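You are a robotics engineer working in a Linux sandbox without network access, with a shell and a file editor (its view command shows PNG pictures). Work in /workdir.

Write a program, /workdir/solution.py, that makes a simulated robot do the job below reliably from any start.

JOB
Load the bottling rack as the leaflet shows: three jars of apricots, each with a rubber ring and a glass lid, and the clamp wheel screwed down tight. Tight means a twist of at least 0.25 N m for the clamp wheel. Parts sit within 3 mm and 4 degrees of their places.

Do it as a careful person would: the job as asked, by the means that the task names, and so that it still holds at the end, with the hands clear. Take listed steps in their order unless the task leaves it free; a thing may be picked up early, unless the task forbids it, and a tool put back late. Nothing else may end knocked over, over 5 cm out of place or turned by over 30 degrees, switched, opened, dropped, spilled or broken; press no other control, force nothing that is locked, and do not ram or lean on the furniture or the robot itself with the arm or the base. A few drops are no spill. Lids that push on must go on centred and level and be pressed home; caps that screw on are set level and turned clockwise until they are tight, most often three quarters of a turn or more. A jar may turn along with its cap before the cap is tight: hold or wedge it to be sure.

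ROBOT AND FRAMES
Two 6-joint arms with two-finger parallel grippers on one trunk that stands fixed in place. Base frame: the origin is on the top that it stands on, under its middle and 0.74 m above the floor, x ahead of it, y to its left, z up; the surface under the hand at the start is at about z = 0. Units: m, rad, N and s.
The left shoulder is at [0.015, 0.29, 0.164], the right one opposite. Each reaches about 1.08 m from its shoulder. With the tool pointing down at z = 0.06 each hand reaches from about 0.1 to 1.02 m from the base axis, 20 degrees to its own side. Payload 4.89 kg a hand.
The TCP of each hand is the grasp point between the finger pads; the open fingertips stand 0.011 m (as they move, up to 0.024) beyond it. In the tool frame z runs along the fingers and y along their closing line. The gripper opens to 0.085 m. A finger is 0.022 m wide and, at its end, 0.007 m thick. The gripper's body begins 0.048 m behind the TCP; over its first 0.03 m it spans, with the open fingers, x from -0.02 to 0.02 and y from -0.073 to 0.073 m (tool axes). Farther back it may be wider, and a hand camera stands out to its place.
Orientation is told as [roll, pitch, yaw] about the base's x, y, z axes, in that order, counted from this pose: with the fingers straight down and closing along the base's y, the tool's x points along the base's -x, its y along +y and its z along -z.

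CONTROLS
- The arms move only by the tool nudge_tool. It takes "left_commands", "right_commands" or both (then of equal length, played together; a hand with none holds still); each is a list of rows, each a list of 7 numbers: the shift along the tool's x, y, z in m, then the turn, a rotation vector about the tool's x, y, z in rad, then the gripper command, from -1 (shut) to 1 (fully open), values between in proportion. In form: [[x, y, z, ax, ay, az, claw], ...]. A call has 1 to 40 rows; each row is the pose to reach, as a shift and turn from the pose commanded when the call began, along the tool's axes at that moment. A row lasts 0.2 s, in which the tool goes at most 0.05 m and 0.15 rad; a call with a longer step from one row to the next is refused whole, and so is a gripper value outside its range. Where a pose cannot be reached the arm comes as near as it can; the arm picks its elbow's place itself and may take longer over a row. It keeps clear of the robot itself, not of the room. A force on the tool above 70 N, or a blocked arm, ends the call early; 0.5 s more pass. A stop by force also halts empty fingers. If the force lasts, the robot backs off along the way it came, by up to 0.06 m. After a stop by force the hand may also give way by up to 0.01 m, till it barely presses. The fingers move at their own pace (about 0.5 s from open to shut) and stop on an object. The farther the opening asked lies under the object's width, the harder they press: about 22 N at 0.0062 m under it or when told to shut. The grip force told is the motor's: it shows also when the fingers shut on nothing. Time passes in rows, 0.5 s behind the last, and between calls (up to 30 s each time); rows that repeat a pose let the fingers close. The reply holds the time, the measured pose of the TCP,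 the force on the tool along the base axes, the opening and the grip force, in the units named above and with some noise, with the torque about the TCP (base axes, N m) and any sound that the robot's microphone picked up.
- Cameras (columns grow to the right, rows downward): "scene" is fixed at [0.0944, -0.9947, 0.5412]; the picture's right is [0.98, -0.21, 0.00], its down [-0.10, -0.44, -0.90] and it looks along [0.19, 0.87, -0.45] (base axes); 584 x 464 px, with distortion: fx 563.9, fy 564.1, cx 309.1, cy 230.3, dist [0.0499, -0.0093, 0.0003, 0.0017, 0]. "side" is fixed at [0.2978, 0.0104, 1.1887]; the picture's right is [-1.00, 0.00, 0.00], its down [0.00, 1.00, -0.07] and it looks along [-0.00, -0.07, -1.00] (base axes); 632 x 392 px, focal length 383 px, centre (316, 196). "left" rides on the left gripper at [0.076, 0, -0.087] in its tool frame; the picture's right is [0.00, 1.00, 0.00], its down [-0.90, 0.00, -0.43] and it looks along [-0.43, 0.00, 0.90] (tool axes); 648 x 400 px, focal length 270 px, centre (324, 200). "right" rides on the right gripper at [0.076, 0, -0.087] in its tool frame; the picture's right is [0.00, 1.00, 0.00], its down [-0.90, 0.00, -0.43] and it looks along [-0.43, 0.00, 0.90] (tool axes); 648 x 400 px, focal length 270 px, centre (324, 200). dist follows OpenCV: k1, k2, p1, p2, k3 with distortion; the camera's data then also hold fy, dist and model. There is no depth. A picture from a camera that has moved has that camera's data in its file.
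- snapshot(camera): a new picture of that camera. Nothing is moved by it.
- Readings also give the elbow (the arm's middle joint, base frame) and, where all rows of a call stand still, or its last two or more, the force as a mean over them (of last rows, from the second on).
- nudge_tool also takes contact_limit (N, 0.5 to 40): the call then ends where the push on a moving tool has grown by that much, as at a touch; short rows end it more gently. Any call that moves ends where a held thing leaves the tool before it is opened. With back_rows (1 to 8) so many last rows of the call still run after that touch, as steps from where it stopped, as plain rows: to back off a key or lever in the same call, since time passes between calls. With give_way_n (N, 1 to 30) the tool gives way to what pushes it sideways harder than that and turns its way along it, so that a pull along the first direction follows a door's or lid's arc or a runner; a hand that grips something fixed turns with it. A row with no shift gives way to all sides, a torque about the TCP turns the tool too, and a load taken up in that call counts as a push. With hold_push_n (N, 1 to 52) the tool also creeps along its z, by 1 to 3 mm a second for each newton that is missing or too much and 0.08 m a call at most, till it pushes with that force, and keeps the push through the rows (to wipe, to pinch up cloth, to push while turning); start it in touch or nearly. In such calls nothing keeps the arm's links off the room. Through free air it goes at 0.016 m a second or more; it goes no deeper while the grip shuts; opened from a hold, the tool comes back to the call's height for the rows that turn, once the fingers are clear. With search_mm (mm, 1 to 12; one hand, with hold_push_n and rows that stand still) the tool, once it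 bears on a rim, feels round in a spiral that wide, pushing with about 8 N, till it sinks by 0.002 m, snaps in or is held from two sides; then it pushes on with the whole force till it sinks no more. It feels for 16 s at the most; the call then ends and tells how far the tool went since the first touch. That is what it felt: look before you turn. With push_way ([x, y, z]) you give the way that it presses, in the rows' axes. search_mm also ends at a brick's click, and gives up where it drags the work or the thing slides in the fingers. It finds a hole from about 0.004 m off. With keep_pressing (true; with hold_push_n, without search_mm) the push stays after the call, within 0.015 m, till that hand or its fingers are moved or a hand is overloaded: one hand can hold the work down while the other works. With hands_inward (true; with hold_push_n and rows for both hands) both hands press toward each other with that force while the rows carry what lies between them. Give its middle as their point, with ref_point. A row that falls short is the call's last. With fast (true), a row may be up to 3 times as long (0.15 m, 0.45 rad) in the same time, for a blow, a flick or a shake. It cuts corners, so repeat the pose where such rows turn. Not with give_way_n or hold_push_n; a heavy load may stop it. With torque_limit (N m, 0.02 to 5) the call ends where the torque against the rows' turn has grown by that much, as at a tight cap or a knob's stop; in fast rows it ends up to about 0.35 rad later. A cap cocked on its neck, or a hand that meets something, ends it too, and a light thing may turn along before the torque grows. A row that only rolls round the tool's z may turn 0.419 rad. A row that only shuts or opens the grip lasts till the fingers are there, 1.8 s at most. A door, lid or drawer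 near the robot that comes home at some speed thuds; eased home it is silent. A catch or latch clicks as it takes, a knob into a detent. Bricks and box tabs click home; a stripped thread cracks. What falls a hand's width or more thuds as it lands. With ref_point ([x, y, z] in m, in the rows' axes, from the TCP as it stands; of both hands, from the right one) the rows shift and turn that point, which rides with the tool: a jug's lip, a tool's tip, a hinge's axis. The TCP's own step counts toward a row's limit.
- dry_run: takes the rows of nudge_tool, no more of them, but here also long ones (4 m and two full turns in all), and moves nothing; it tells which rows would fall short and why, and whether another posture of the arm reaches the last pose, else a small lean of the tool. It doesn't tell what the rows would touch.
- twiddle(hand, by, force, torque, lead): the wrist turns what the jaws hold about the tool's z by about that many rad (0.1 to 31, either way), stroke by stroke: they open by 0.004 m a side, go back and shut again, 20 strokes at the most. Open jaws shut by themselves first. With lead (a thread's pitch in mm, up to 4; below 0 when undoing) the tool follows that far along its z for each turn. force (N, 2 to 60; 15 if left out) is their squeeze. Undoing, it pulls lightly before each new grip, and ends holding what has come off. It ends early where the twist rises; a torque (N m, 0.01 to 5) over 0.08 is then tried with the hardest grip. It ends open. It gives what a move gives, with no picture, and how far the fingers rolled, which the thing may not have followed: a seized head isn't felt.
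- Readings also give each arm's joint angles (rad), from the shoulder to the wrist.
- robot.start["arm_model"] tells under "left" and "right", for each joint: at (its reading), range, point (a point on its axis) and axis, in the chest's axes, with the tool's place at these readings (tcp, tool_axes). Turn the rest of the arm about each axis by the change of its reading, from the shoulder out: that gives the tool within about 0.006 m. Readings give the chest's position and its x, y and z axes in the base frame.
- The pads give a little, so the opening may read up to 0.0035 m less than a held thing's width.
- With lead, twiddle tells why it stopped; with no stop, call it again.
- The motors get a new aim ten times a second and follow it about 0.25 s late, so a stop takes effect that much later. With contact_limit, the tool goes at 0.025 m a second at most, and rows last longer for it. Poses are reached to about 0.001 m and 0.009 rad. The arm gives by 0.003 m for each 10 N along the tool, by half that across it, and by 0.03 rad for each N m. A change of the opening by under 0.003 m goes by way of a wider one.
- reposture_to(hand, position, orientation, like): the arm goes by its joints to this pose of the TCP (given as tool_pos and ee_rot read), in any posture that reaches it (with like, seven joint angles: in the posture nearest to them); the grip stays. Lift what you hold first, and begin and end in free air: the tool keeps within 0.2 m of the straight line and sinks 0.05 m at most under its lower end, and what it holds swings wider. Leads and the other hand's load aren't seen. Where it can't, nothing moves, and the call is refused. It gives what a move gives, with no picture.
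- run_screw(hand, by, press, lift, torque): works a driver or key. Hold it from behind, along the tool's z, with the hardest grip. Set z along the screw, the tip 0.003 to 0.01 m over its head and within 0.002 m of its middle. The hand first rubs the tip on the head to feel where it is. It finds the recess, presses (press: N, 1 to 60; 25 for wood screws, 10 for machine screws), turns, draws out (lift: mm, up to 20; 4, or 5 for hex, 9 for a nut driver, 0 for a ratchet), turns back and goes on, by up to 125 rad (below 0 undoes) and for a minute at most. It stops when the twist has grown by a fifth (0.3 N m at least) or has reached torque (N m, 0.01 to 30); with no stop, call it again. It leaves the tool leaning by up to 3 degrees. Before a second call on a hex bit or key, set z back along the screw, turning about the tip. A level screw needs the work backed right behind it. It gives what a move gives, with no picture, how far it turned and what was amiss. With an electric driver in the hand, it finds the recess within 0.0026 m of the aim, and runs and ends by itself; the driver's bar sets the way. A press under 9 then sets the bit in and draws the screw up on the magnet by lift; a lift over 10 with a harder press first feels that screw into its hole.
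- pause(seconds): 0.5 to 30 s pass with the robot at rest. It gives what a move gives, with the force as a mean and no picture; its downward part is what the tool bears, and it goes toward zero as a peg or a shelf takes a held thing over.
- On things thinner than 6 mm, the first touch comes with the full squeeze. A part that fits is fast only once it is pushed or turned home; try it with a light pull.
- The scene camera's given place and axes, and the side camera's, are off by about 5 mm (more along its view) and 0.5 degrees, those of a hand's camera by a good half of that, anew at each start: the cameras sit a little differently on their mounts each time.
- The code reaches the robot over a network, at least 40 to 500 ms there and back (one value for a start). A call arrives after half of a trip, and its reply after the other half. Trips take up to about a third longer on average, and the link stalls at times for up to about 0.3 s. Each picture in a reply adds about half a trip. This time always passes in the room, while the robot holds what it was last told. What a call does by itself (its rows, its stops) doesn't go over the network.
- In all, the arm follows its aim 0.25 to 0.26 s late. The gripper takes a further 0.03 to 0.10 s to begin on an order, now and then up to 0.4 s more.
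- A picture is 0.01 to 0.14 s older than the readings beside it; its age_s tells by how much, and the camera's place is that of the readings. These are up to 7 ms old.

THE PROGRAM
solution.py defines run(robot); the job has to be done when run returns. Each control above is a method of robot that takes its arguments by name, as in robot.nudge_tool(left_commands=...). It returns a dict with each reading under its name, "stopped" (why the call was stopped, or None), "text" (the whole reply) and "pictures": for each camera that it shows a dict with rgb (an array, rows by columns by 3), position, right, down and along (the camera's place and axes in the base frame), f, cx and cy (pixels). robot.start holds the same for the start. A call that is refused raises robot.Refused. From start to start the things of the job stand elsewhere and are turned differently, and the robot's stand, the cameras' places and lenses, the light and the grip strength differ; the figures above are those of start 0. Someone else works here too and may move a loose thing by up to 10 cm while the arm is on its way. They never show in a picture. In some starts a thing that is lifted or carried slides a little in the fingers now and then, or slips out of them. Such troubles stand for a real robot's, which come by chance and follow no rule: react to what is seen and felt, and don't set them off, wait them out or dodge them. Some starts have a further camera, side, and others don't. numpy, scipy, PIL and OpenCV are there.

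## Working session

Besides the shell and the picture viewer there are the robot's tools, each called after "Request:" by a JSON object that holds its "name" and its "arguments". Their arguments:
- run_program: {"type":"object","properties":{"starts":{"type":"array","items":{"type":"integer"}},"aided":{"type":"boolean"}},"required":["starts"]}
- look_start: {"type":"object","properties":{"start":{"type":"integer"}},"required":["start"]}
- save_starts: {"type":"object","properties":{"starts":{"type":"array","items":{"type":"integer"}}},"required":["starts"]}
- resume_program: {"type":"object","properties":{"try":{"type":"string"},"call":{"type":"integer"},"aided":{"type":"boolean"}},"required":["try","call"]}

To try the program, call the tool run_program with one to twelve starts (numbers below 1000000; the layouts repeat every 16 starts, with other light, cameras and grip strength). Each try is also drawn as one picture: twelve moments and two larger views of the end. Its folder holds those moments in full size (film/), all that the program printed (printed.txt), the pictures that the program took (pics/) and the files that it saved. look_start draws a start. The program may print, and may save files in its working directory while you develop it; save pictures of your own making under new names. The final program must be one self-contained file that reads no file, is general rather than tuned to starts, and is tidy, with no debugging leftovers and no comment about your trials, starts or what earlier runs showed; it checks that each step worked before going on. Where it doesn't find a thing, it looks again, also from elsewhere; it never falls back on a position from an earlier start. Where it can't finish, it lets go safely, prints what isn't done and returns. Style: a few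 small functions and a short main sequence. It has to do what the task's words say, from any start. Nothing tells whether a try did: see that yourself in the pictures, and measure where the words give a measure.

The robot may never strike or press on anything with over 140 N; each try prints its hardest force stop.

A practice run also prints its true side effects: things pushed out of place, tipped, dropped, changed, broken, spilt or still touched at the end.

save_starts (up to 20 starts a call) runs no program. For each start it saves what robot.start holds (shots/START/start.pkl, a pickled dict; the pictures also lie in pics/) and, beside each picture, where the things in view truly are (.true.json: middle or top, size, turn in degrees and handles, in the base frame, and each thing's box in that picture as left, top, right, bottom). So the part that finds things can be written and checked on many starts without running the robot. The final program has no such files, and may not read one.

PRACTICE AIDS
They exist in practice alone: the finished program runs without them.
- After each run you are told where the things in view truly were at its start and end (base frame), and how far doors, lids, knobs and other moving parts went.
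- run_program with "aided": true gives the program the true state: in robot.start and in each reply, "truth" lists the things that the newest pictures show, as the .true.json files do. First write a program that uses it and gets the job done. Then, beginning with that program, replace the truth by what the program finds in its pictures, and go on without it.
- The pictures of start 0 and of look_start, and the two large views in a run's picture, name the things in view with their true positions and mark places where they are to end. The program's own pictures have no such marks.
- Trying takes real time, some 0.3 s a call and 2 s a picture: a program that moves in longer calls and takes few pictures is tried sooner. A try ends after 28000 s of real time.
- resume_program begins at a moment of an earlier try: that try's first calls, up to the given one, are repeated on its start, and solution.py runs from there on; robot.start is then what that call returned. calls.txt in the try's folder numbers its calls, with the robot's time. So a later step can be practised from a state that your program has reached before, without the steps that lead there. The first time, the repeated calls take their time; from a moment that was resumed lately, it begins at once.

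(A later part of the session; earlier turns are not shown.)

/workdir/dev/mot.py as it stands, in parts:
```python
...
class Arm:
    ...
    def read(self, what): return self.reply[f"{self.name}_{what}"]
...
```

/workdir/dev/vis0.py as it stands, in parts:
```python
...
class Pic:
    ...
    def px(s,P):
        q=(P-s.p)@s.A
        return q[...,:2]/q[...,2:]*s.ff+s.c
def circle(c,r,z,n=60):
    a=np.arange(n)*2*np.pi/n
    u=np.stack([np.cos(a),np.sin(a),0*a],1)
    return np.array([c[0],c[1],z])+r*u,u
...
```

View /workdir/dev/m.png

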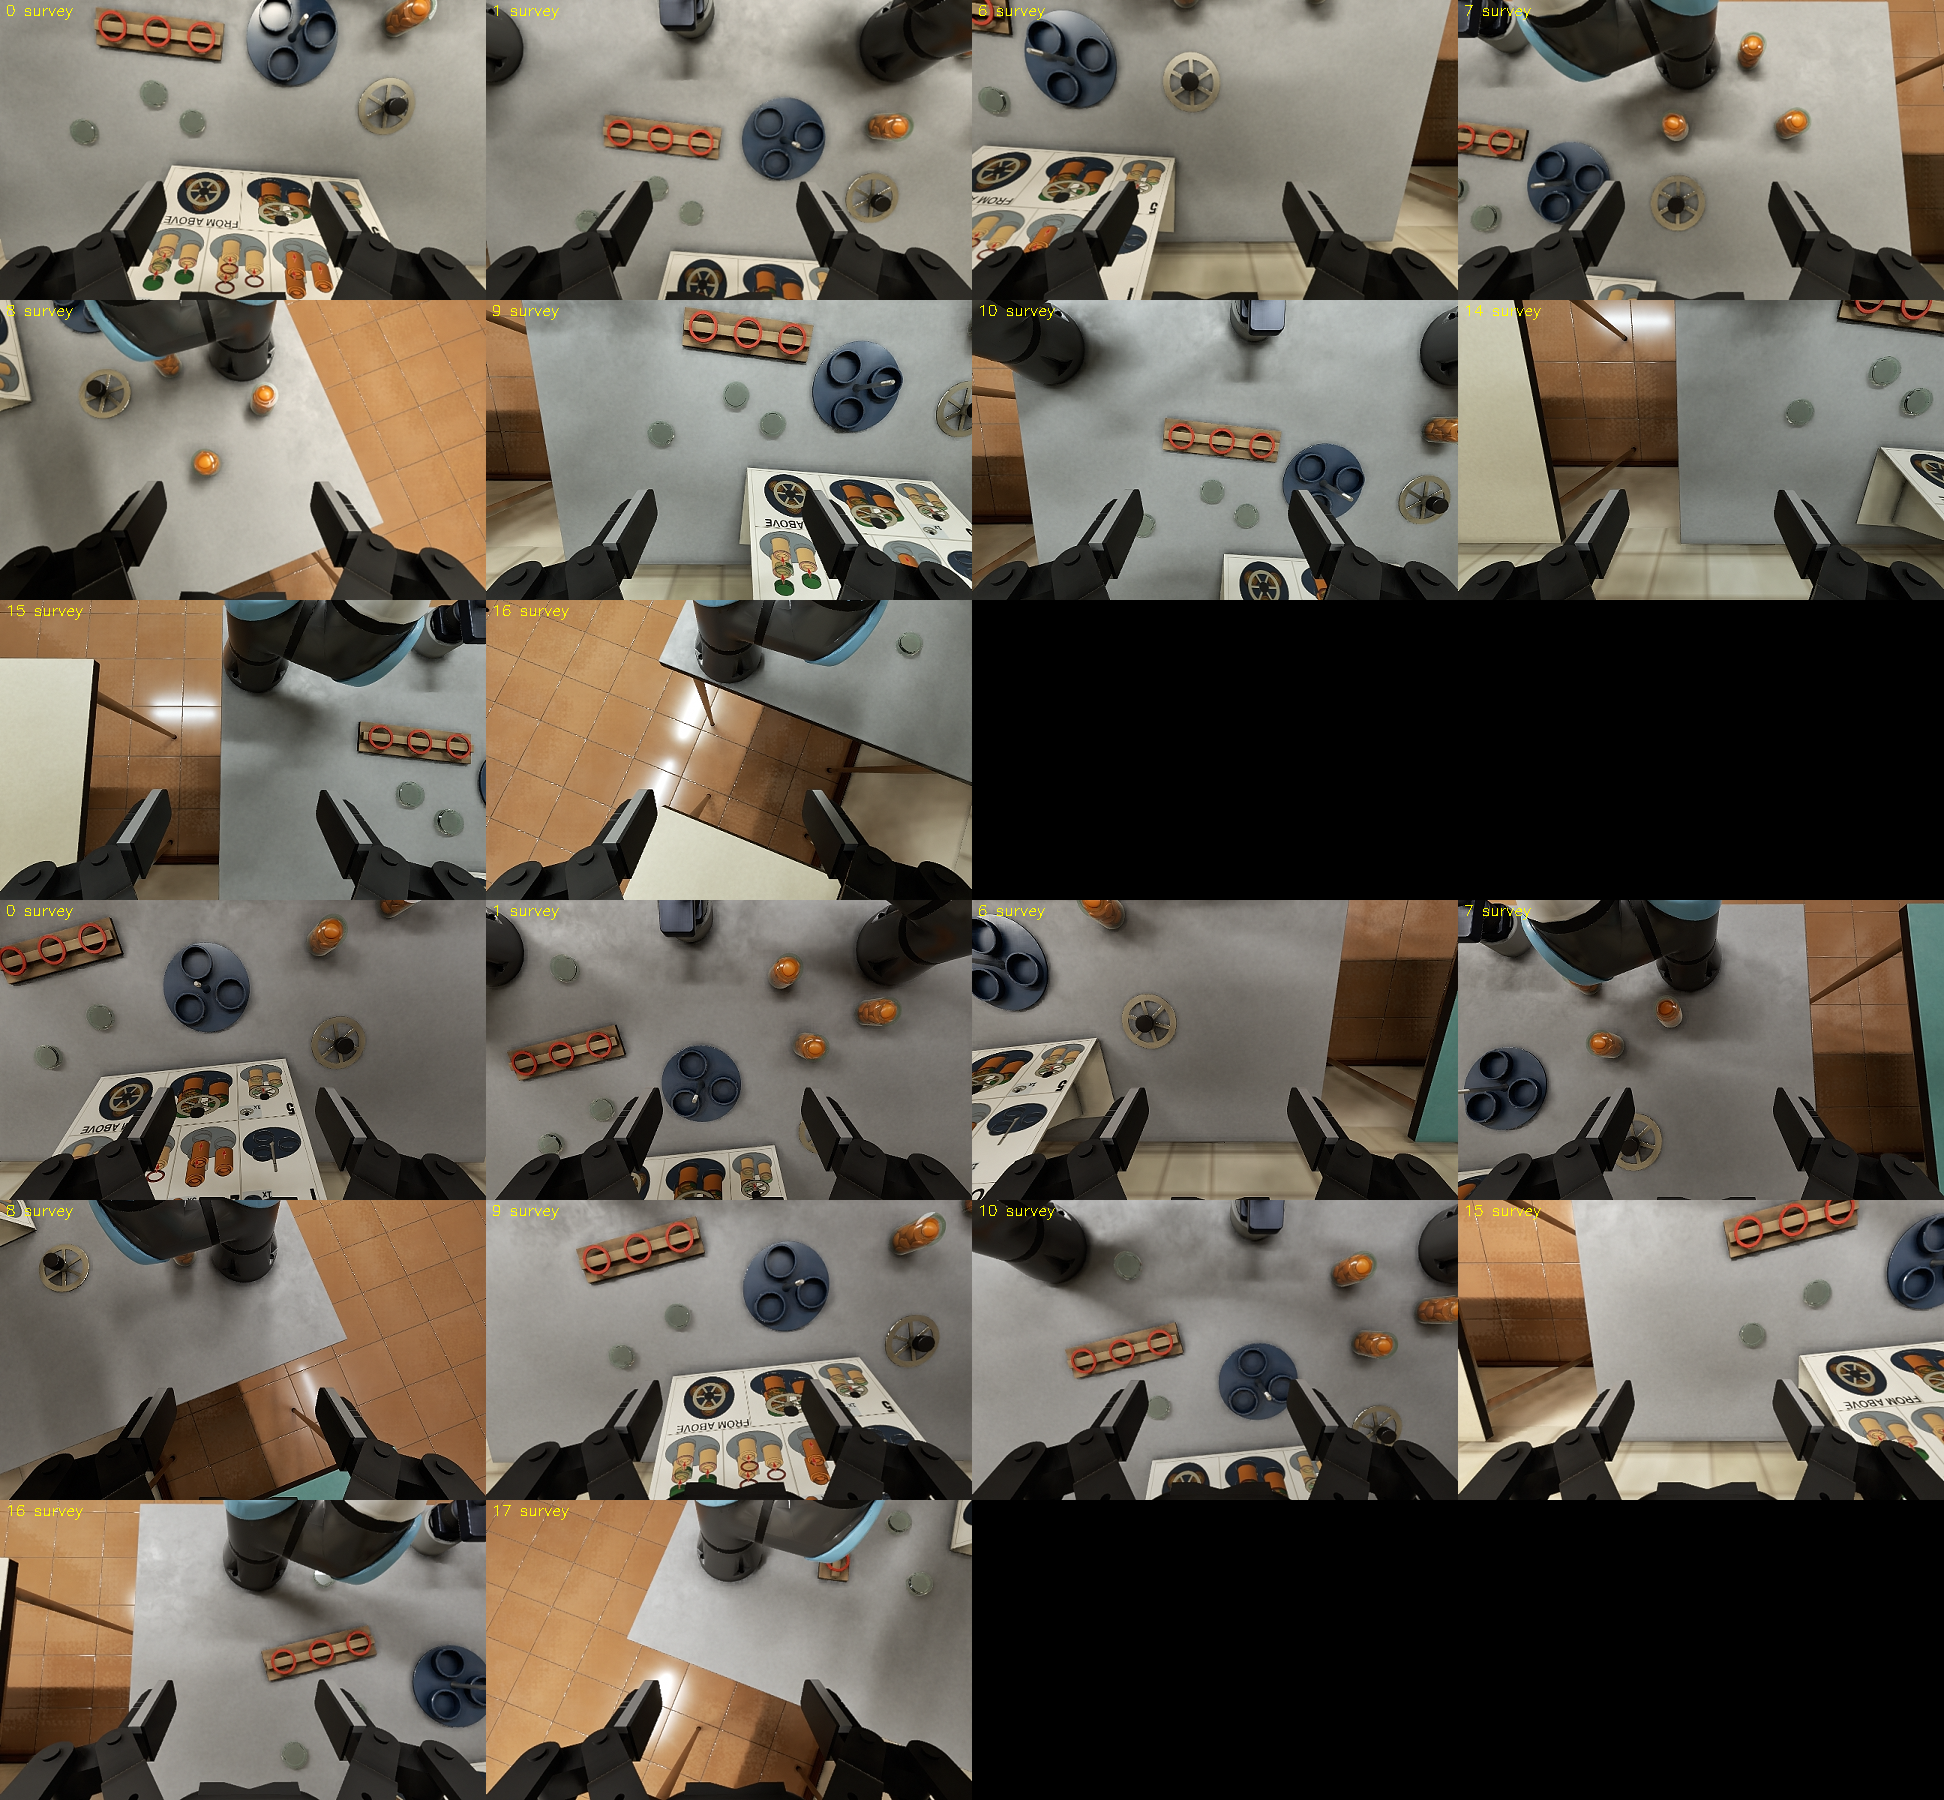

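```bash
cd /workdir; cat > dev/col.py <<'E'
import sys,glob; sys.path.insert(0,'dev')
from vis0 import *
from collections import defaultdict
S=defaultdict(list); ims=[]
for f in sorted(glob.glob('runs/005*/log.pkl'))+['runs/004_start2/log.pkl']:
  log=pickle.load(open(f,'rb'))
  for i,l in enumerate(log):
    if not l['tag'].startswith(('survey','pre')): continue
    p=Pic(l['pic']); L=np.log(cv2.GaussianBlur(p.rgb.astype(np.float32),(0,0),.8)+8)
    F=np.dstack([L.mean(2),L[...,0]-L[...,2],L[...,1]-(L[...,0]+L[...,2])/2])
    m=(np.abs(F[...,1])<.22)&(np.abs(F[...,2])<.06)&(F[...,0]>4.2); m[245:]=0
    w=np.median(F[m],0); F-=w
    if i in(0,10) and '005' in f: ims.append(np.hstack([np.clip(128+F[...,1]*300,0,255),np.clip(128+F[...,2]*900,0,255)]).astype(np.uint8)[:330]); print(w.round(3))
    for t in l['truth']:
        c=t['centre']; k=t['name'].split()[-1]
        if k not in('apricots','ring','lid','wheel','stand'): continue
        r,z={'apricots':(.012,.045),'ring':(.0243,.02),'lid':(.014,.012),'wheel':(.052,.004),'stand':(.086,.006)}[k]
        if k=='ring' and c[2]>.03 or k=='lid' and c[2]>.02: continue
        q=p.px(circle(c,r,z)[0])
        if q.min()<0 or q[:,0].max()>647 or q[:,1].max()>243: continue
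        S[k].append(np.median(F[q[:,1].round().astype(int),q[:,0].round().astype(int)],0))
        if k=='ring':
            q=p.px(circle(c,.012,.01)[0]); S['wood'].append(np.median(F[q[:,1].round().astype(int),q[:,0].round().astype(int)],0))
        if k=='wheel':
            q=p.px(circle(c,.008,.036)[0]).clip(0,[647,399]); S['knob'].append(np.median(F[q[:,1].round().astype(int),q[:,0].round().astype(int)],0))
for k,v in S.items(): print(k,len(v)); print(np.percentile(v,[3,15,50,85,97],axis=0).T.round(2))
cv2.imwrite('dev/m.png',np.vstack(ims[1:6:2]+ims[6:7]))
E
python3 dev/col.py
```

```text
[4.816 0.082 0.009]
[4.93  0.053 0.005]
[4.996 0.122 0.018]
[5.038 0.121 0.017]
[5.045 0.089 0.026]
[ 5.091e+00 -5.000e-03  2.700e-02]
[ 5.09  -0.064  0.011]
[ 5.126 -0.084  0.01 ]
stand 9
[[-0.78 -0.68 -0.58 -0.47 -0.37]
 [-0.33 -0.32 -0.26 -0.22 -0.21]
 [-0.02 -0.02 -0.02 -0.01 -0.01]]
ring 70
[[-0.98 -0.68 -0.54 -0.4  -0.33]
 [ 0.12  0.88  1.06  1.18  1.26]
 [-0.31 -0.29 -0.25 -0.14  0.01]]
wood 70
[[-0.93 -0.51 -0.24 -0.14 -0.09]
 [ 0.12  0.39  0.45  0.55  0.8 ]
 [-0.08  0.03  0.05  0.06  0.07]]
lid 48
[[-0.46 -0.4  -0.32 -0.21 -0.09]
 [-0.01  0.01  0.03  0.06  0.08]
 [ 0.06  0.07  0.07  0.08  0.08]]
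apricots 49
[[-1.07 -0.61 -0.48 -0.35 -0.19]
 [ 0.03  0.91  1.16  1.35  1.62]
 [ 0.01  0.07  0.12  0.17  0.28]]
wheel 14
[[-0.46 -0.34 -0.12 -0.08 -0.  ]
 [ 0.15  0.18  0.22  0.3   0.31]
 [ 0.04  0.04  0.05  0.06  0.07]]
knob 14
[[-1.88 -1.64 -1.47 -1.35 -1.3 ]
 [ 0.11  0.13  0.2   0.25  0.27]
 [-0.    0.    0.01  0.02  0.03]]
```

View /workdir/dev/m.png

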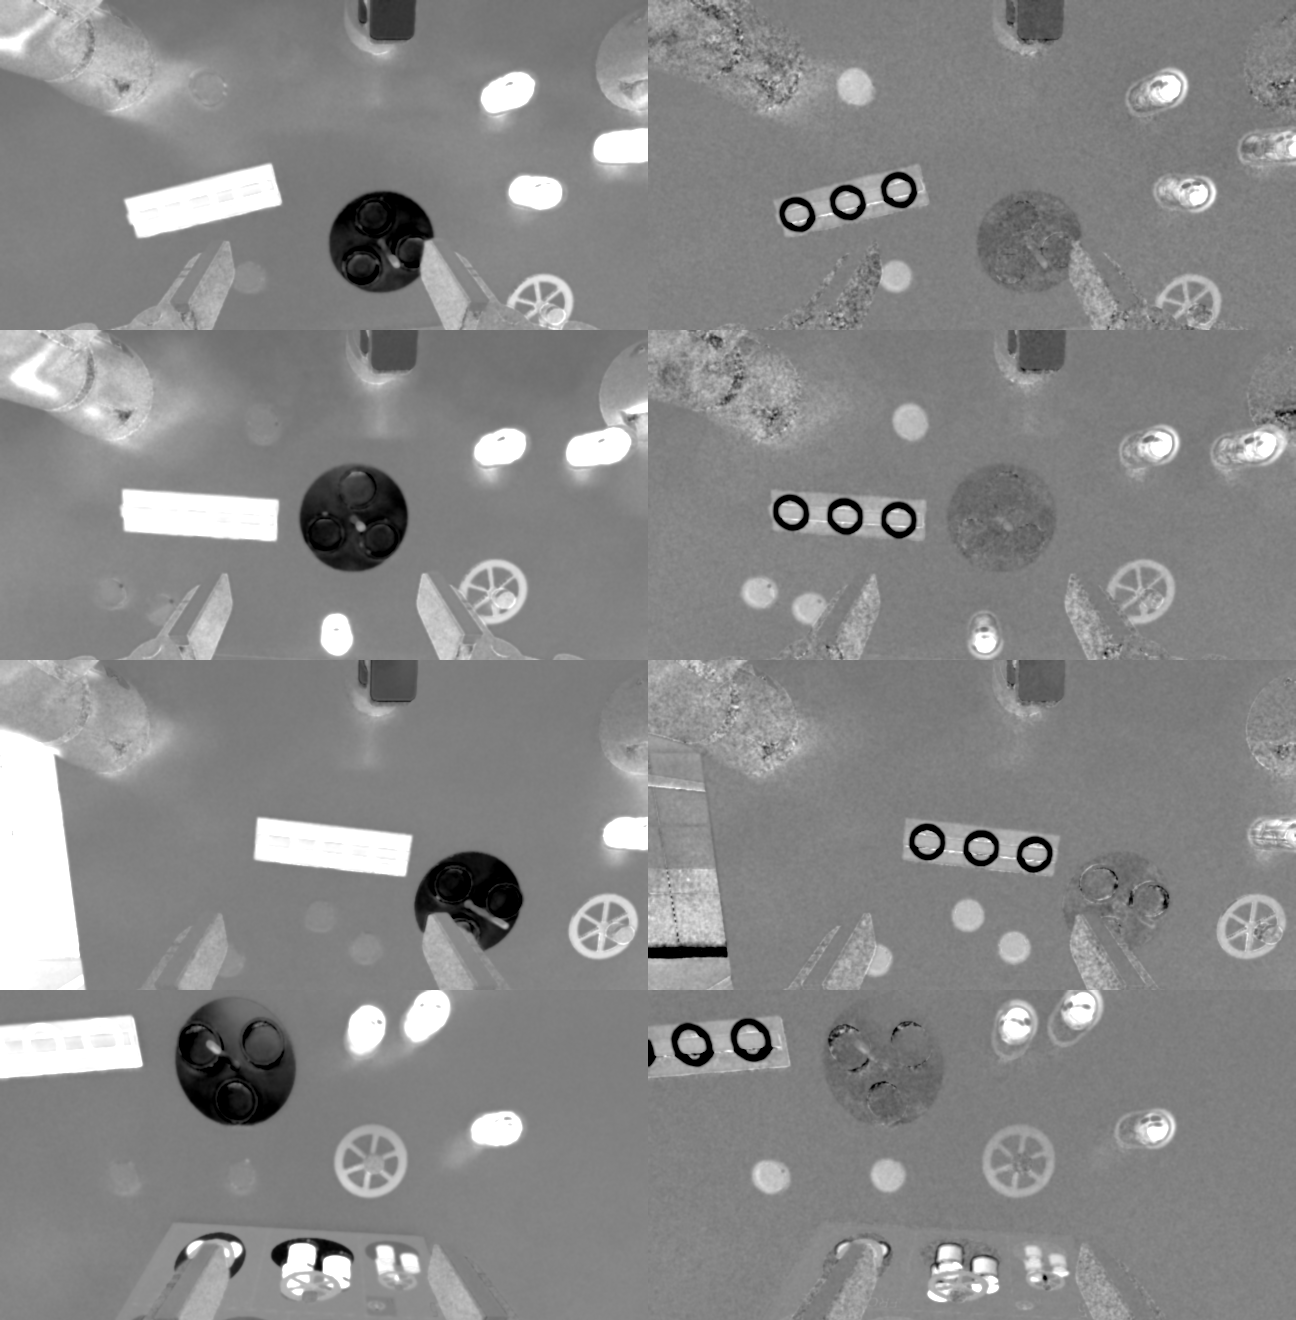

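```bash
cd /workdir; mkdir -p src; cat > src/a_head.py <<'E'
"""Load the bottling rack: three jars, three rubber rings, three glass lids, then the clamp wheel.

Parts are found with the hand cameras, which are first calibrated on the stand. One arm works at a time
while the other waits out of the way. Poses are 4 x 4 matrices in the base frame; a part's pose is that
of the middle of its underside.
"""
from dataclasses import dataclass

import cv2
import numpy as np
from scipy.ndimage import map_coordinates
from scipy.optimize import least_squares
from scipy.spatial.transform import Rotation

# Sizes of the parts (m).
RADIUS = {"stand": 0.09, "jar": 0.027, "ring": 0.027, "lid": 0.027, "wheel": 0.059}
HEIGHT = {"stand": 0.006, "jar": 0.068, "ring": 0.003, "lid": 0.014, "wheel": 0.036}
SOCKET_CIRCLE, SOCKET_BORE, SOCKET_RIM, SOCKET_TOP, ROD_TOP = 0.052, 0.028, 0.031, 0.02, 0.099
SHOULDER, RING_BORE, REST_TOP, WHEEL_BORE, WHEEL_PLATE, KNOB = 0.06, 0.0215, 0.017, 0.045, 0.004, 0.018


# ---------------------------------------------------------------- geometry

def wrap(angle):
    return (angle + np.pi) % (2 * np.pi) - np.pi


def unit(angle):
    return np.stack([np.cos(angle), np.sin(angle), 0.0 * angle], axis=-1)


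def frame(position, turn=(0, 0, 0)):
    pose = np.eye(4)
    pose[:3, :3], pose[:3, 3] = Rotation.from_rotvec(turn).as_matrix(), position
    return pose


def turn_of(pose):
    return Rotation.from_matrix(pose[:3, :3]).as_rotvec()


def carry(pose, points):
    return points @ pose[:3, :3].T + pose[:3, 3]


def raised(pose, height):
    return frame([0, 0, height]) @ pose


def backed(pose, distance):
    return pose @ frame([0, 0, -distance])


def apart(a, b):
    """Level distance between two poses."""
    return np.linalg.norm(a[:2, 3] - b[:2, 3])


def tilt(pose):
    return np.arccos(np.clip(pose[2, 2], -1, 1))


def tool_pose(position, yaw, pitch=0.0, roll=0.0):
    return frame(position, Rotation.from_euler("xyz", [roll, pitch, yaw]).as_rotvec()) @ np.diag([-1, 1, -1, 1])


def yaw_pitch(tool):
    return Rotation.from_matrix(tool[:3, :3] * [-1, 1, -1]).as_euler("xyz")[:0:-1]


def fingertip(opening):
    """How far the fingertips stand beyond the TCP; they swing forward as they close."""
    return 0.0545 * np.sqrt(1 - ((opening - 0.0098) / 0.114) ** 2) - 0.03


def socket_of(stand, index):
    return stand @ frame(SOCKET_CIRCLE * unit(index * 2 * np.pi / 3) + [0, 0, HEIGHT["stand"]])


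E
cat > src/b_vision.py <<'E'
# ---------------------------------------------------------------- vision

CAMERA = np.array([[0, -0.903, -0.4297, 0.076], [1, 0, 0, 0], [0, -0.4297, 0.903, -0.0872], [0, 0, 0, 1]])
GRID = 0.002
# Per kind: the height at which it is sought, the band of radii that it fills and a band that it leaves bare.
TEMPLATE = {"stand": (0.005, (0.078, 0.087), (0.094, 0.102)), "jar": (0.032, (0, 0.02), (0.034, 0.046)),
            "ring": (0.015, (0.0225, 0.026), (0.031, 0.036)), "lid": (0.007, (0, 0.025), (0.034, 0.042)),
            "wheel": (0.003, (0.048, 0.057), (0.063, 0.071))}


def ramp(values, low, high):
    return np.clip((values - low) / (high - low), 0, 1)


class View:
    """A hand camera's picture, with its colours taken relative to the table's grey."""

    def __init__(self, picture, tool, opening, mount):
        told = frame(picture["position"])
        told[:3, :3] = np.transpose([picture["right"], picture["down"], picture["along"]])
        gap = np.linalg.inv(tool @ CAMERA) @ told
        self.nominal = tool @ CAMERA @ frame(0.35 * gap[:3, 3], 0.35 * turn_of(gap))
        self.focal, self.centre = picture["f"], np.array([picture["cx"], picture["cy"]]) - 0.5
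        self.set_mount(mount)
        self.clear = self.beside_fingers(tool, opening, picture["rgb"].shape[:2])
        smooth = cv2.GaussianBlur(picture["rgb"].astype(np.float32), (0, 0), 0.7)
        r, g, b = np.log(smooth + 8).transpose(2, 0, 1)
        light, warm, green = (r + g + b) / 3, r - b, g - (r + b) / 2
        plain = (abs(warm) < 0.3) & (abs(green) < 0.06) & (light > 4.2) & self.clear
        self.table = self.table_top(light, warm, green, plain)
        grey = self.table if self.table.any() else self.clear
        self.light, self.warm, self.green = (c - np.median(c[grey]) for c in (light, warm, green))
        self.bright = np.exp(self.light)

    def set_mount(self, mount):
        self.pose = self.nominal @ frame(mount[:3], mount[3:])

    def project(self, points):
        local = (points - self.pose[:3, 3]) @ self.pose[:3, :3]
        return local[..., :2] / np.maximum(local[..., 2:], 0.001) * self.focal + self.centre

    def beside_fingers(self, tool, opening, shape):
        clear = np.ones(shape, np.uint8)
        tip, half = fingertip(opening), opening / 2
        boxes = [(0.012, half, half + 0.009, tip, tip - 0.04), (0.009, half, half + 0.018, tip - 0.012, tip - 0.04),
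                 (0.02, half - 0.006, half + 0.03, tip - 0.039, -0.06), (0.02, 0.035, 0.075, tip - 0.042, -0.07),
                 (0.03, 0, 0.05, -0.05, -0.06)]
        for x, inner, outer, front, back in boxes:
            for side in (-1, 1):
                corners = np.array([[a, side * b, c] for a in (-x, x) for b in (inner, outer) for c in (front, back)])
                cv2.fillConvexPoly(clear, cv2.convexHull(self.project(carry(tool, corners)).astype(np.int32)), 0)
        return cv2.erode(clear, np.ones((7, 7), np.uint8)) > 0

    @staticmethod
    def table_top(light, warm, green, plain):
        """The largest grey patch without sharp edges, which leaves out the leaflet and the floor."""
        steps = [cv2.morphologyEx(cv2.blur(c, (3, 3)), cv2.MORPH_GRADIENT, np.ones((5, 5))) for c in (light, warm, green)]
        smooth = plain & (steps[0] < 0.09) & (steps[1] < 0.09) & (steps[2] < 0.04)
        _, labels = cv2.connectedComponents(cv2.erode(smooth.astype(np.uint8), np.ones((3, 3))), connectivity=4)
        return (labels > 0) & (labels == 1 + np.bincount(labels.ravel(), minlength=2)[1:].argmax())

    def likeness(self, kind):
        """From 0 to 1, how much each pixel has the colour of this kind of part."""
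        warm, green = self.warm, self.green
        if kind == "stand":
            return ramp(-warm, 0.04, 0.16) * ramp(-green, -0.04, -0.02)
        if kind == "jar":
            return ramp(warm, 0.5, 0.8) * ramp(green, -0.08, -0.02)
        if kind == "ring":
            return ramp(-green, 0.03, 0.15)
        if kind == "lid":
            return ramp(green, 0.02, 0.05) * ramp(-abs(warm), -0.2, -0.12)
        return ramp(green, 0.01, 0.03) * ramp(warm, 0.06, 0.13) * ramp(-warm, -0.6, -0.45)

    def contrast(self, kind):
        """A picture that rises across the outline of this kind of part, going inward."""
        if kind == "stand":
            return -self.bright
        if kind == "ring":
            return ramp(-self.green, -0.08, 0.3)
        if kind == "wheel":
            return ramp(self.warm + 3 * self.green, -0.1, 0.6)
        return ramp(self.green, -0.01, 0.07)

    def sample(self, image, pixels):
        return map_coordinates(image, [pixels[..., 1], pixels[..., 0]], order=1, output=np.float32)


def band_mean(image, band):
    reach = int(band[1] / GRID) + 1
    radii = np.hypot(*np.mgrid[-reach:reach + 1, -reach:reach + 1]) * GRID
    kernel = ((radii >= band[0]) & (radii <= band[1])).astype(np.float32)
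    return cv2.filter2D(image, -1, kernel / kernel.sum(), borderType=cv2.BORDER_CONSTANT)


def spot(view, kind):
    """Rough places of the parts of one kind that lie on the table, as (score, pose), the best first."""
    height, filled, bare = TEMPLATE[kind]
    x, y = np.mgrid[-0.15:0.75:GRID, -0.95:0.95:GRID]
    pixels = view.project(np.dstack([x, y, np.full_like(x, height)])).astype(np.float32)
    clear, like, table = (cv2.remap(image.astype(np.float32), pixels, None, cv2.INTER_LINEAR)
                          for image in (view.clear, view.likeness(kind) * view.clear, view.table))
    seen = band_mean(clear, filled)
    score = band_mean(like, filled) / (seen + 0.02) - band_mean(like, bare) / (band_mean(clear, bare) + 0.02)
    around = (RADIUS[kind] + 0.015, RADIUS[kind] + 0.04)
    score *= ramp(seen, 0.3, 0.7) * (band_mean(table, around) > 0.2 * band_mean(clear, around))
    if kind == "wheel":
        score *= band_mean(like, (0.025, 0.04)) < 0.7
    found = []
    while score.max() > 0.45:
        peak = np.unravel_index(score.argmax(), score.shape)
        found.append((score[peak], frame([x[peak], y[peak], 0])))
        score[np.hypot(x - x[peak], y - y[peak]) < 1.8 * RADIUS[kind]] = 0
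    return found


def wall(eye, centre, radius, low, high, sense=1, count=72):
    """Outline of an upright round wall as seen from eye: points, and the ways along and out of it there.

    With sense -1 it is the wall of a hole.
    """
    out = unit(np.arange(count) * 2 * np.pi / count)
    points = centre + radius * out
    points[:, 2] = np.where(sense * ((eye - points) * out).sum(axis=1) > 0, low, high)
    return np.stack([points, np.cross([0, 0, 1], out), sense * out], axis=1)


def flanks(eye, radius, low, high):
    """The two straight sides in the outline of a tall round wall."""
    spread = np.arccos(min(1.0, radius / np.hypot(*eye[:2])))
    sides = unit(np.arctan2(eye[1], eye[0]) + np.array([-spread, spread]))
    return np.array([[radius * out + [0, 0, z], [0, 0, 1], out] for out in sides for z in np.linspace(low, high, 14)])


def outline(kind, pose, view):
    """The edges that a part shows in this view, in the part's own frame."""
    eye, middle = carry(np.linalg.inv(pose), view.pose[:3, 3]), np.zeros(3)
    if kind == "stand":
        edges = [wall(eye, middle, RADIUS[kind], 0.003, HEIGHT[kind], count=144)]
        for index in range(3):
            centre = socket_of(np.eye(4), index)[:3, 3]
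            edges += [wall(eye, centre, SOCKET_RIM, SOCKET_TOP, SOCKET_TOP, -1, 36),
                      wall(eye, centre, SOCKET_BORE, SOCKET_TOP, SOCKET_TOP, 1, 36)]
    elif kind == "jar":
        edges = [wall(eye, middle, RADIUS[kind], 0, SHOULDER), flanks(eye, RADIUS[kind], 0.005, SHOULDER)]
    elif kind == "ring":
        edges = [wall(eye, middle, RADIUS[kind], 0, HEIGHT[kind]), wall(eye, middle, RING_BORE, 0, HEIGHT[kind], -1)]
    elif kind == "lid":
        edges = [wall(eye, middle, RADIUS[kind], 0, HEIGHT[kind])]
    else:
        edges = [wall(eye, middle, RADIUS[kind], 0, WHEEL_PLATE), wall(eye, middle, WHEEL_BORE, 0, WHEEL_PLATE, -1)]
    return np.concatenate(edges)


def trace(view, kind, pose, reach):
    """Seek a part's edges within reach (pixels) of where this pose puts them.

    Gives the edge points that were found (part's frame), their pixels and normals, and how many were in sight.
    """
    points, along, out = outline(kind, pose, view).transpose(1, 0, 2)
    pixels, ahead, beyond = (view.project(carry(pose, points + 1e-4 * way)) for way in (0, along, out))
    normals = (ahead - pixels)[:, ::-1] * [1, -1]
    normals *= (np.sign(((beyond - pixels) * normals).sum(axis=1)) / np.linalg.norm(normals, axis=1))[:, None]
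    steps = np.arange(-reach - 0.75, reach + 0.8, 0.25)
    probes = pixels[:, None] + normals[:, None] * steps[:, None]
    in_sight = view.sample(view.clear.astype(np.float32), probes).min(axis=1) > 0.99
    profile = view.sample(view.contrast(kind), probes)
    fall = profile[:, :-6] - profile[:, 6:]
    best = fall[:, 1:-1].argmax(axis=1) + 1
    before, peak, after = (fall[np.arange(len(best)), best + k] for k in (-1, 0, 1))
    found = in_sight & (peak > (0.03 if kind == "stand" else 0.12)) & (peak >= before) & (peak >= after)
    offset = steps[best + 3] + 0.125 * (after - before) / np.maximum(2 * peak - before - after, 1e-6)
    return points[found], (pixels + normals * offset[:, None])[found], normals[found], in_sight.sum()


def misfit(view, pose, traced):
    points, pixels, normals, _ = traced
    return ((view.project(carry(pose, points)) - pixels) * normals).sum(axis=1)


def nudged(pose, change):
    """The pose shifted along and turned about the base's axes."""
    moved = frame([0, 0, 0], change[3:]) @ pose
    moved[:3, 3] = pose[:3, 3] + change[:3]
    return moved


def fit(view, kind, guess, slack, reaches=(8, 5, 3, 2, 2)):
    """Lay a part's outline on the picture; slack tells how far each of the six freedoms may be off.

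    Gives the pose and the share of the edges in sight that agree with it.
    """
    slack, change = np.array(slack), np.zeros(6)
    for reach in reaches:
        traced = trace(view, kind, nudged(guess, change * slack), reach)
        change = least_squares(lambda c: np.append(misfit(view, nudged(guess, c * slack), traced), 0.3 * c), change,
                               loss="cauchy", f_scale=reach / 5, max_nfev=15).x
    pose = nudged(guess, change * slack)
    return pose, (abs(misfit(view, pose, traced)) < 1).sum() / max(traced[3], 40)


def fit_stand(view, guess, turned=True):
    """The stand's pose; if it may have been turned, the way its sockets lie is sought anew."""
    level = [0.01, 0.01, 0, 0, 0, 0]
    if turned:
        guess = fit(view, "stand", guess, level, (8, 4, 2))[0]
        tries = [guess @ frame([0, 0, 0], [0, 0, a]) for a in np.radians(np.arange(-60, 60, 2))]
        guess = max(tries, key=lambda pose: (abs(misfit(view, pose, trace(view, "stand", pose, 2))) < 1.2).sum())
    return fit(view, "stand", guess, level[:5] + [0.05], (4, 3, 2, 2))


def fit_mount(views, stand):
    """How the camera sits on the hand, from views of the stand: mount, stand's pose, the worst view's agreement."""
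    def place(x):
        for view in views:
            view.set_mount(x[:6])
        return nudged(stand, [x[6], x[7], 0, 0, 0, x[8]])

    def errors(x):
        pose = place(x)
        return np.concatenate([misfit(view, pose, t) for view, t in zip(views, traced)] + [50 * x[:6]])

    x, traced = np.zeros(9), []
    for view in views:
        view.set_mount(x[:6])
        traced.append(trace(view, "stand", fit(view, "stand", stand, [0.01, 0.01, 0.005, 0, 0, 0.02], (12, 8, 4, 2))[0], 2))
    for _ in range(3):
        x = least_squares(errors, x, loss="soft_l1", f_scale=0.3, x_scale=0.001).x
        traced = [trace(view, "stand", place(x), 2) for view in views]
    pose = place(x)
    return x[:6], pose, min((abs(misfit(view, pose, t)) < 1).sum() / max(t[3], 40) for view, t in zip(views, traced))


E
cat > dev/vt.py <<'E'
import sys,glob,pickle,time
exec(open('/workdir/src/a_head.py').read()+open('/workdir/src/b_vision.py').read())
np.set_printoptions(suppress=True,linewidth=200)
N={'jar':'jar of apricots','ring':'rubber ring','lid':'glass lid','wheel':'clamp wheel','stand':'iron jar stand'}
def V(l,m=np.zeros(6)): return View(l['pic'],l['pose'],l['w'],m)
def tpose(t):
    return frame([*t['centre'][:2],t['foot_top_z'][0]],[0,0,np.radians(t['yaw']+90)])
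def tr(l,kind): return [tpose(t) for t in l['truth'] if t['name']==N[kind]]
def draw(v,l,kind,pose,sc=3,size=200,img=None):
    im=l['pic']['rgb'][...,::-1] if img is None else cv2.cvtColor((np.clip(img,0,1)*255).astype(np.uint8),cv2.COLOR_GRAY2BGR)
    im=cv2.resize(im,None,fx=sc,fy=sc,interpolation=cv2.INTER_CUBIC)
    P=v.project(carry(pose,outline(kind,pose,v)[:,0]))
    for u in P: cv2.circle(im,tuple(np.round((u+.5)*sc-.5).astype(int)),1,(255,0,255),-1)
    c=np.clip((P.max(0)+P.min(0))/2,0,[647,399]); h=int(size*sc/2); x,y=(c*sc).astype(int)
    return cv2.copyMakeBorder(im,h,h,h,h,0)[y:y+2*h,x:x+2*h].copy()
def sheet(ims,cols,name='dev/m.png'):
    ims=list(ims)
    while len(ims)%cols: ims.append(np.zeros_like(ims[0]))
    cv2.imwrite(name,np.vstack([np.hstack(ims[r:r+cols]) for r in range(0,len(ims),cols)]))
E
cat > dev/t1.py <<'E'
exec(open('/workdir/dev/vt.py').read())
ims=[]
for f in sorted(glob.glob('runs/005*/log.pkl')):
    log=pickle.load(open(f,'rb')); print(f)
    for i,l in enumerate(log):
        if l['tag']!='survey': continue
        t0=time.time(); v=V(l); s=''
        for kind in N:
            T=[p for m in log for p in tr(m,kind)] if kind!='stand' else tr(l,kind)
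            for sc,p in spot(v,kind):
                e=min([apart(p,q) for q in T]+[9])
                s+=f" {kind[0]}{sc:.2f}/{e*1000:.0f}" if e<.02 else f" **FALSE {kind} {sc:.2f} {p[:2,3].round(2)}"
        print(i,s,round(time.time()-t0,2))
        if 'start7' in f or 'start3' in f and i in (0,9):
            im=l['pic']['rgb'][...,::-1].copy(); im[v.table]=im[v.table]*[1,.6,1]; im[~v.clear]=im[~v.clear]//2+np.uint8([0,60,0]); ims.append(cv2.resize(im,None,fx=.7,fy=.7))
    for h in('left','right'):
        L=[l for l in log if l['tag']=='calib' and l['hand']==h]; vs=[V(l) for l in L]
        t0=time.time(); st,q=fit_stand(vs[-1],spot(vs[-1],'stand')[0][1])
        m,st2,q2=fit_mount(vs,st); T=tr(L[-1],'stand')[0]
        print(h,round(q,2),(m*1000).round(2),((st2-T)[:2,3]*1000).round(2),np.degrees(wrap(3*(turn_of(st2)[2]-turn_of(T)[2]))/3).round(2),round(q2,2),round(time.time()-t0,1),[ ((fit_stand(v,st2,False)[0]-st2)[:2,3]*1000).round(2).tolist() for v in vs])
sheet(ims,4)
E
python3 dev/t1.py
```

```text
runs/005_start10/log.pkl
0  j0.92/8 j0.77/19 r0.97/1 r0.96/2 r0.96/1 l0.98/3 l0.97/3 w0.98/2 s0.96/3 1.07
1  j0.92/11 j0.92/11 j0.87/5 r0.98/3 r0.98/3 r0.97/3 l0.98/2 l0.52/13 s0.98/2 0.96
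6  j0.94/1 **FALSE jar 0.53 [0.53 0.7 ] w0.98/4 s0.84/4 0.9
7  j0.94/1 j0.91/1 s0.91/4 0.77
8  w0.96/2 0.75
9  **FALSE jar 0.82 [0.27 0.23] **FALSE jar 0.66 [0.25 0.27] r0.98/1 r0.98/2 r0.97/2 l0.98/1 l0.98/2 w0.97/3 s0.98/2 0.79
10  j0.82/2 j0.80/2 **FALSE jar 0.79 [0.19 0.36] r0.98/1 r0.98/2 r0.98/1 l0.98/1 l0.97/3 s0.98/4 0.75
15  **FALSE jar 0.52 [ 0.53 -0.7 ] r0.98/3 r0.96/1 r0.84/1 l0.98/1 l0.98/0 s0.70/6 0.87
16  r0.98/4 r0.98/2 r0.98/3 s0.97/4 0.96
17  **FALSE jar 0.47 [ 0.22 -0.72] r0.57/4 l0.94/2 l0.93/1 0.93
left 0.84 [-1.51 -3.55 -0.37 -5.61 -3.33  5.98] [-0.14 -0.08] -0.62 0.77 0.6 [[-0.05, -0.05], [0.06, -0.02], [0.01, 0.09], [0.05, -0.01]]
right 0.68 [-1.75  2.05 -0.89  1.51  2.36  1.  ] [-0.02  0.07] -0.27 0.73 0.6 [[0.0, 0.02], [0.13, 0.03], [0.13, -0.0], [-0.04, 0.02]]
runs/005_start12/log.pkl
0  j0.92/6 **FALSE jar 0.75 [0.5  0.58] **FALSE jar 0.56 [0.41 0.58] r0.98/6 r0.97/6 l0.96/3 w0.85/2 s0.88/3 0.78
1  j0.91/6 j0.85/3 j0.83/1 **FALSE jar 0.76 [0.39 0.58] **FALSE jar 0.51 [0.28 0.58] **FALSE jar 0.51 [0.34 0.58] r0.98/4 r0.98/5 r0.98/5 l0.98/4 l0.96/3 l0.92/5 w0.92/5 s0.97/4 0.75
6  **FALSE jar 0.81 [ 0.44 -0.03] **FALSE jar 0.56 [0.53 0.61] w0.63/2 **FALSE wheel 0.45 [0.63 0.65] 0.73
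7  **FALSE jar 0.93 [ 0.44 -0.03] j0.79/2 **FALSE jar 0.46 [0.31 0.61] **FALSE jar 0.46 [0.45 0.59] s0.97/5 0.71
8  **FALSE jar 0.68 [0.36 0.62] **FALSE jar 0.48 [0.31 0.63] w0.61/4 0.74
9  j0.89/4 r0.98/3 r0.98/6 r0.98/4 l0.98/5 l0.97/6 w0.94/6 s0.86/2 0.73
10  j0.88/2 j0.86/1 **FALSE jar 0.80 [0.16 0.3 ] j0.74/19 r0.98/4 r0.98/5 r0.98/3 l0.98/4 l0.96/4 w0.70/6 **FALSE wheel 0.45 [ 0.09 -0.39] s0.97/2 0.71
15  **FALSE jar 0.80 [ 0.45 -0.08] **FALSE jar 0.54 [ 0.54 -0.8 ] **FALSE jar 0.46 [ 0.46 -0.03] r0.97/3 r0.66/2 r0.49/7 l0.98/3 l0.98/2 0.69
16  r0.98/4 r0.98/3 r0.82/4 l0.98/2 l0.98/3 s0.94/8 0.72
17  **FALSE jar 0.55 [ 0.21 -0.81] l0.97/5 l0.96/4 0.69
left 0.56 [ 0.27  1.98 -1.53 -1.05  1.78  1.12] [0.43 0.21] -0.71 0.77 0.4 [[-0.05, -0.08], [0.12, -0.05], [-0.07, 0.15], [0.13, -0.04]]
right 0.58 [-1.9   1.08 -2.34  1.57 10.24  2.81] [0.49 0.31] -0.64 0.71 0.4 [[-0.05, -0.03], [0.27, 0.06], [-0.02, 0.12], [0.01, -0.04]]
runs/005_start3/log.pkl
0  j0.79/3 r0.98/7 r0.98/6 r0.98/5 l0.98/4 l0.98/3 l0.97/4 w0.97/1 s0.81/3 0.84
1  j0.80/3 r0.98/5 r0.98/3 r0.98/2 l0.98/4 l0.50/15 w0.78/4 s0.98/1 0.85
6  **FALSE jar 0.57 [0.53 0.89] **FALSE jar 0.49 [0.38 0.89] r0.50/7 l0.96/5 w0.70/1 s0.91/5 0.86
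7  j0.94/5 j0.89/4 j0.84/3 **FALSE jar 0.50 [0.11 0.89] r0.83/6 r0.71/11 w0.98/3 s0.82/6 0.74
8  j0.91/11 j0.89/9 j0.88/13 w0.98/4 0.71
9  **FALSE jar 0.65 [0.57 0.17] **FALSE jar 0.52 [ 0.51 -0.5 ] r0.98/2 r0.98/1 r0.98/1 l0.98/4 l0.98/2 l0.98/4 w0.72/7 s0.95/4 0.82
10  j0.93/12 r0.98/3 r0.98/4 r0.98/3 l0.98/6 l0.98/6 l0.81/9 w0.97/7 s0.70/1 0.74
14  **FALSE jar 0.58 [ 0.53 -0.52] r0.57/10 l0.98/4 l0.97/7 l0.96/5 0.71
15  **FALSE jar 0.45 [ 0.33 -0.52] r0.98/6 r0.98/7 r0.98/6 l0.97/6 l0.78/7 0.69
16  **FALSE jar 0.53 [ 0.36 -0.54] **FALSE jar 0.46 [ 0.51 -0.54] l0.96/6 0.68
left 0.59 [ 3.03  1.96  3.02  1.32 -3.63 -1.28] [-0.09  0.28] 0.44 0.71 0.4 [[0.04, -0.05], [0.19, -0.06], [-0.38, 0.13], [0.17, 0.05]]
right 0.25 [-1.06 -2.78  4.97  0.39  5.54 -6.3 ] [-0.38  0.31] 0.5 0.76 0.4 [[0.06, 0.0], [0.01, -0.03], [-0.04, 0.04]]
runs/005_start7/log.pkl
0  j0.88/6 j0.87/7 j0.86/5 r0.97/11 r0.97/15 l0.98/5 l0.97/8 w0.97/2 s0.86/2 0.76
1  j0.82/9 j0.81/11 **FALSE jar 0.72 [0.4  0.37] r0.97/13 r0.97/10 r0.97/16 l0.98/7 l0.89/5 w0.98/4 s0.96/4 0.81
6  j0.92/6 j0.84/11 **FALSE jar 0.51 [0.54 0.72] l0.97/10 w0.98/4 0.75
7  j0.93/11 j0.88/7 j0.80/9 l0.83/16 s0.94/9 0.73
8  j0.82/14 **FALSE jar 0.66 [0.41 0.32] **FALSE jar 0.57 [0.21 0.73] w0.97/11 0.8
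9  j0.81/1 j0.79/9 j0.64/19 r0.98/2 r0.98/1 r0.98/2 l0.98/1 l0.97/1 w0.96/2 s0.76/2 0.74
10  j0.82/2 j0.79/3 **FALSE jar 0.73 [0.4  0.37] **FALSE jar 0.69 [0.37 0.33] r0.98/2 r0.98/2 r0.98/1 l0.98/5 l0.97/3 l0.97/2 s0.98/3 0.78
15  **FALSE jar 0.51 [ 0.54 -0.7 ] r0.98/2 r0.97/1 r0.91/2 l0.98/1 l0.96/1 s0.52/5 0.82
16  r0.98/2 r0.98/1 r0.98/2 l0.96/1 s0.79/2 0.74
17  **FALSE jar 0.55 [ 0.21 -0.72] r0.62/1 l0.98/1 l0.96/1 0.7
left 0.28 [-2.02 -2.94  6.83 -2.54  2.13  8.03] [0.2  0.59] -0.47 0.73 0.5 [[0.0, -0.05], [0.04, -0.0], [-0.05, 0.03], [0.08, 0.0]]
right 0.41 [ 1.66  2.04 -4.52  0.29 -5.42  0.58] [0.15 0.36] -0.38 0.74 0.4 [[0.09, -0.02], [0.07, 0.09], [-0.06, -0.06], [-0.01, 0.04]]
```

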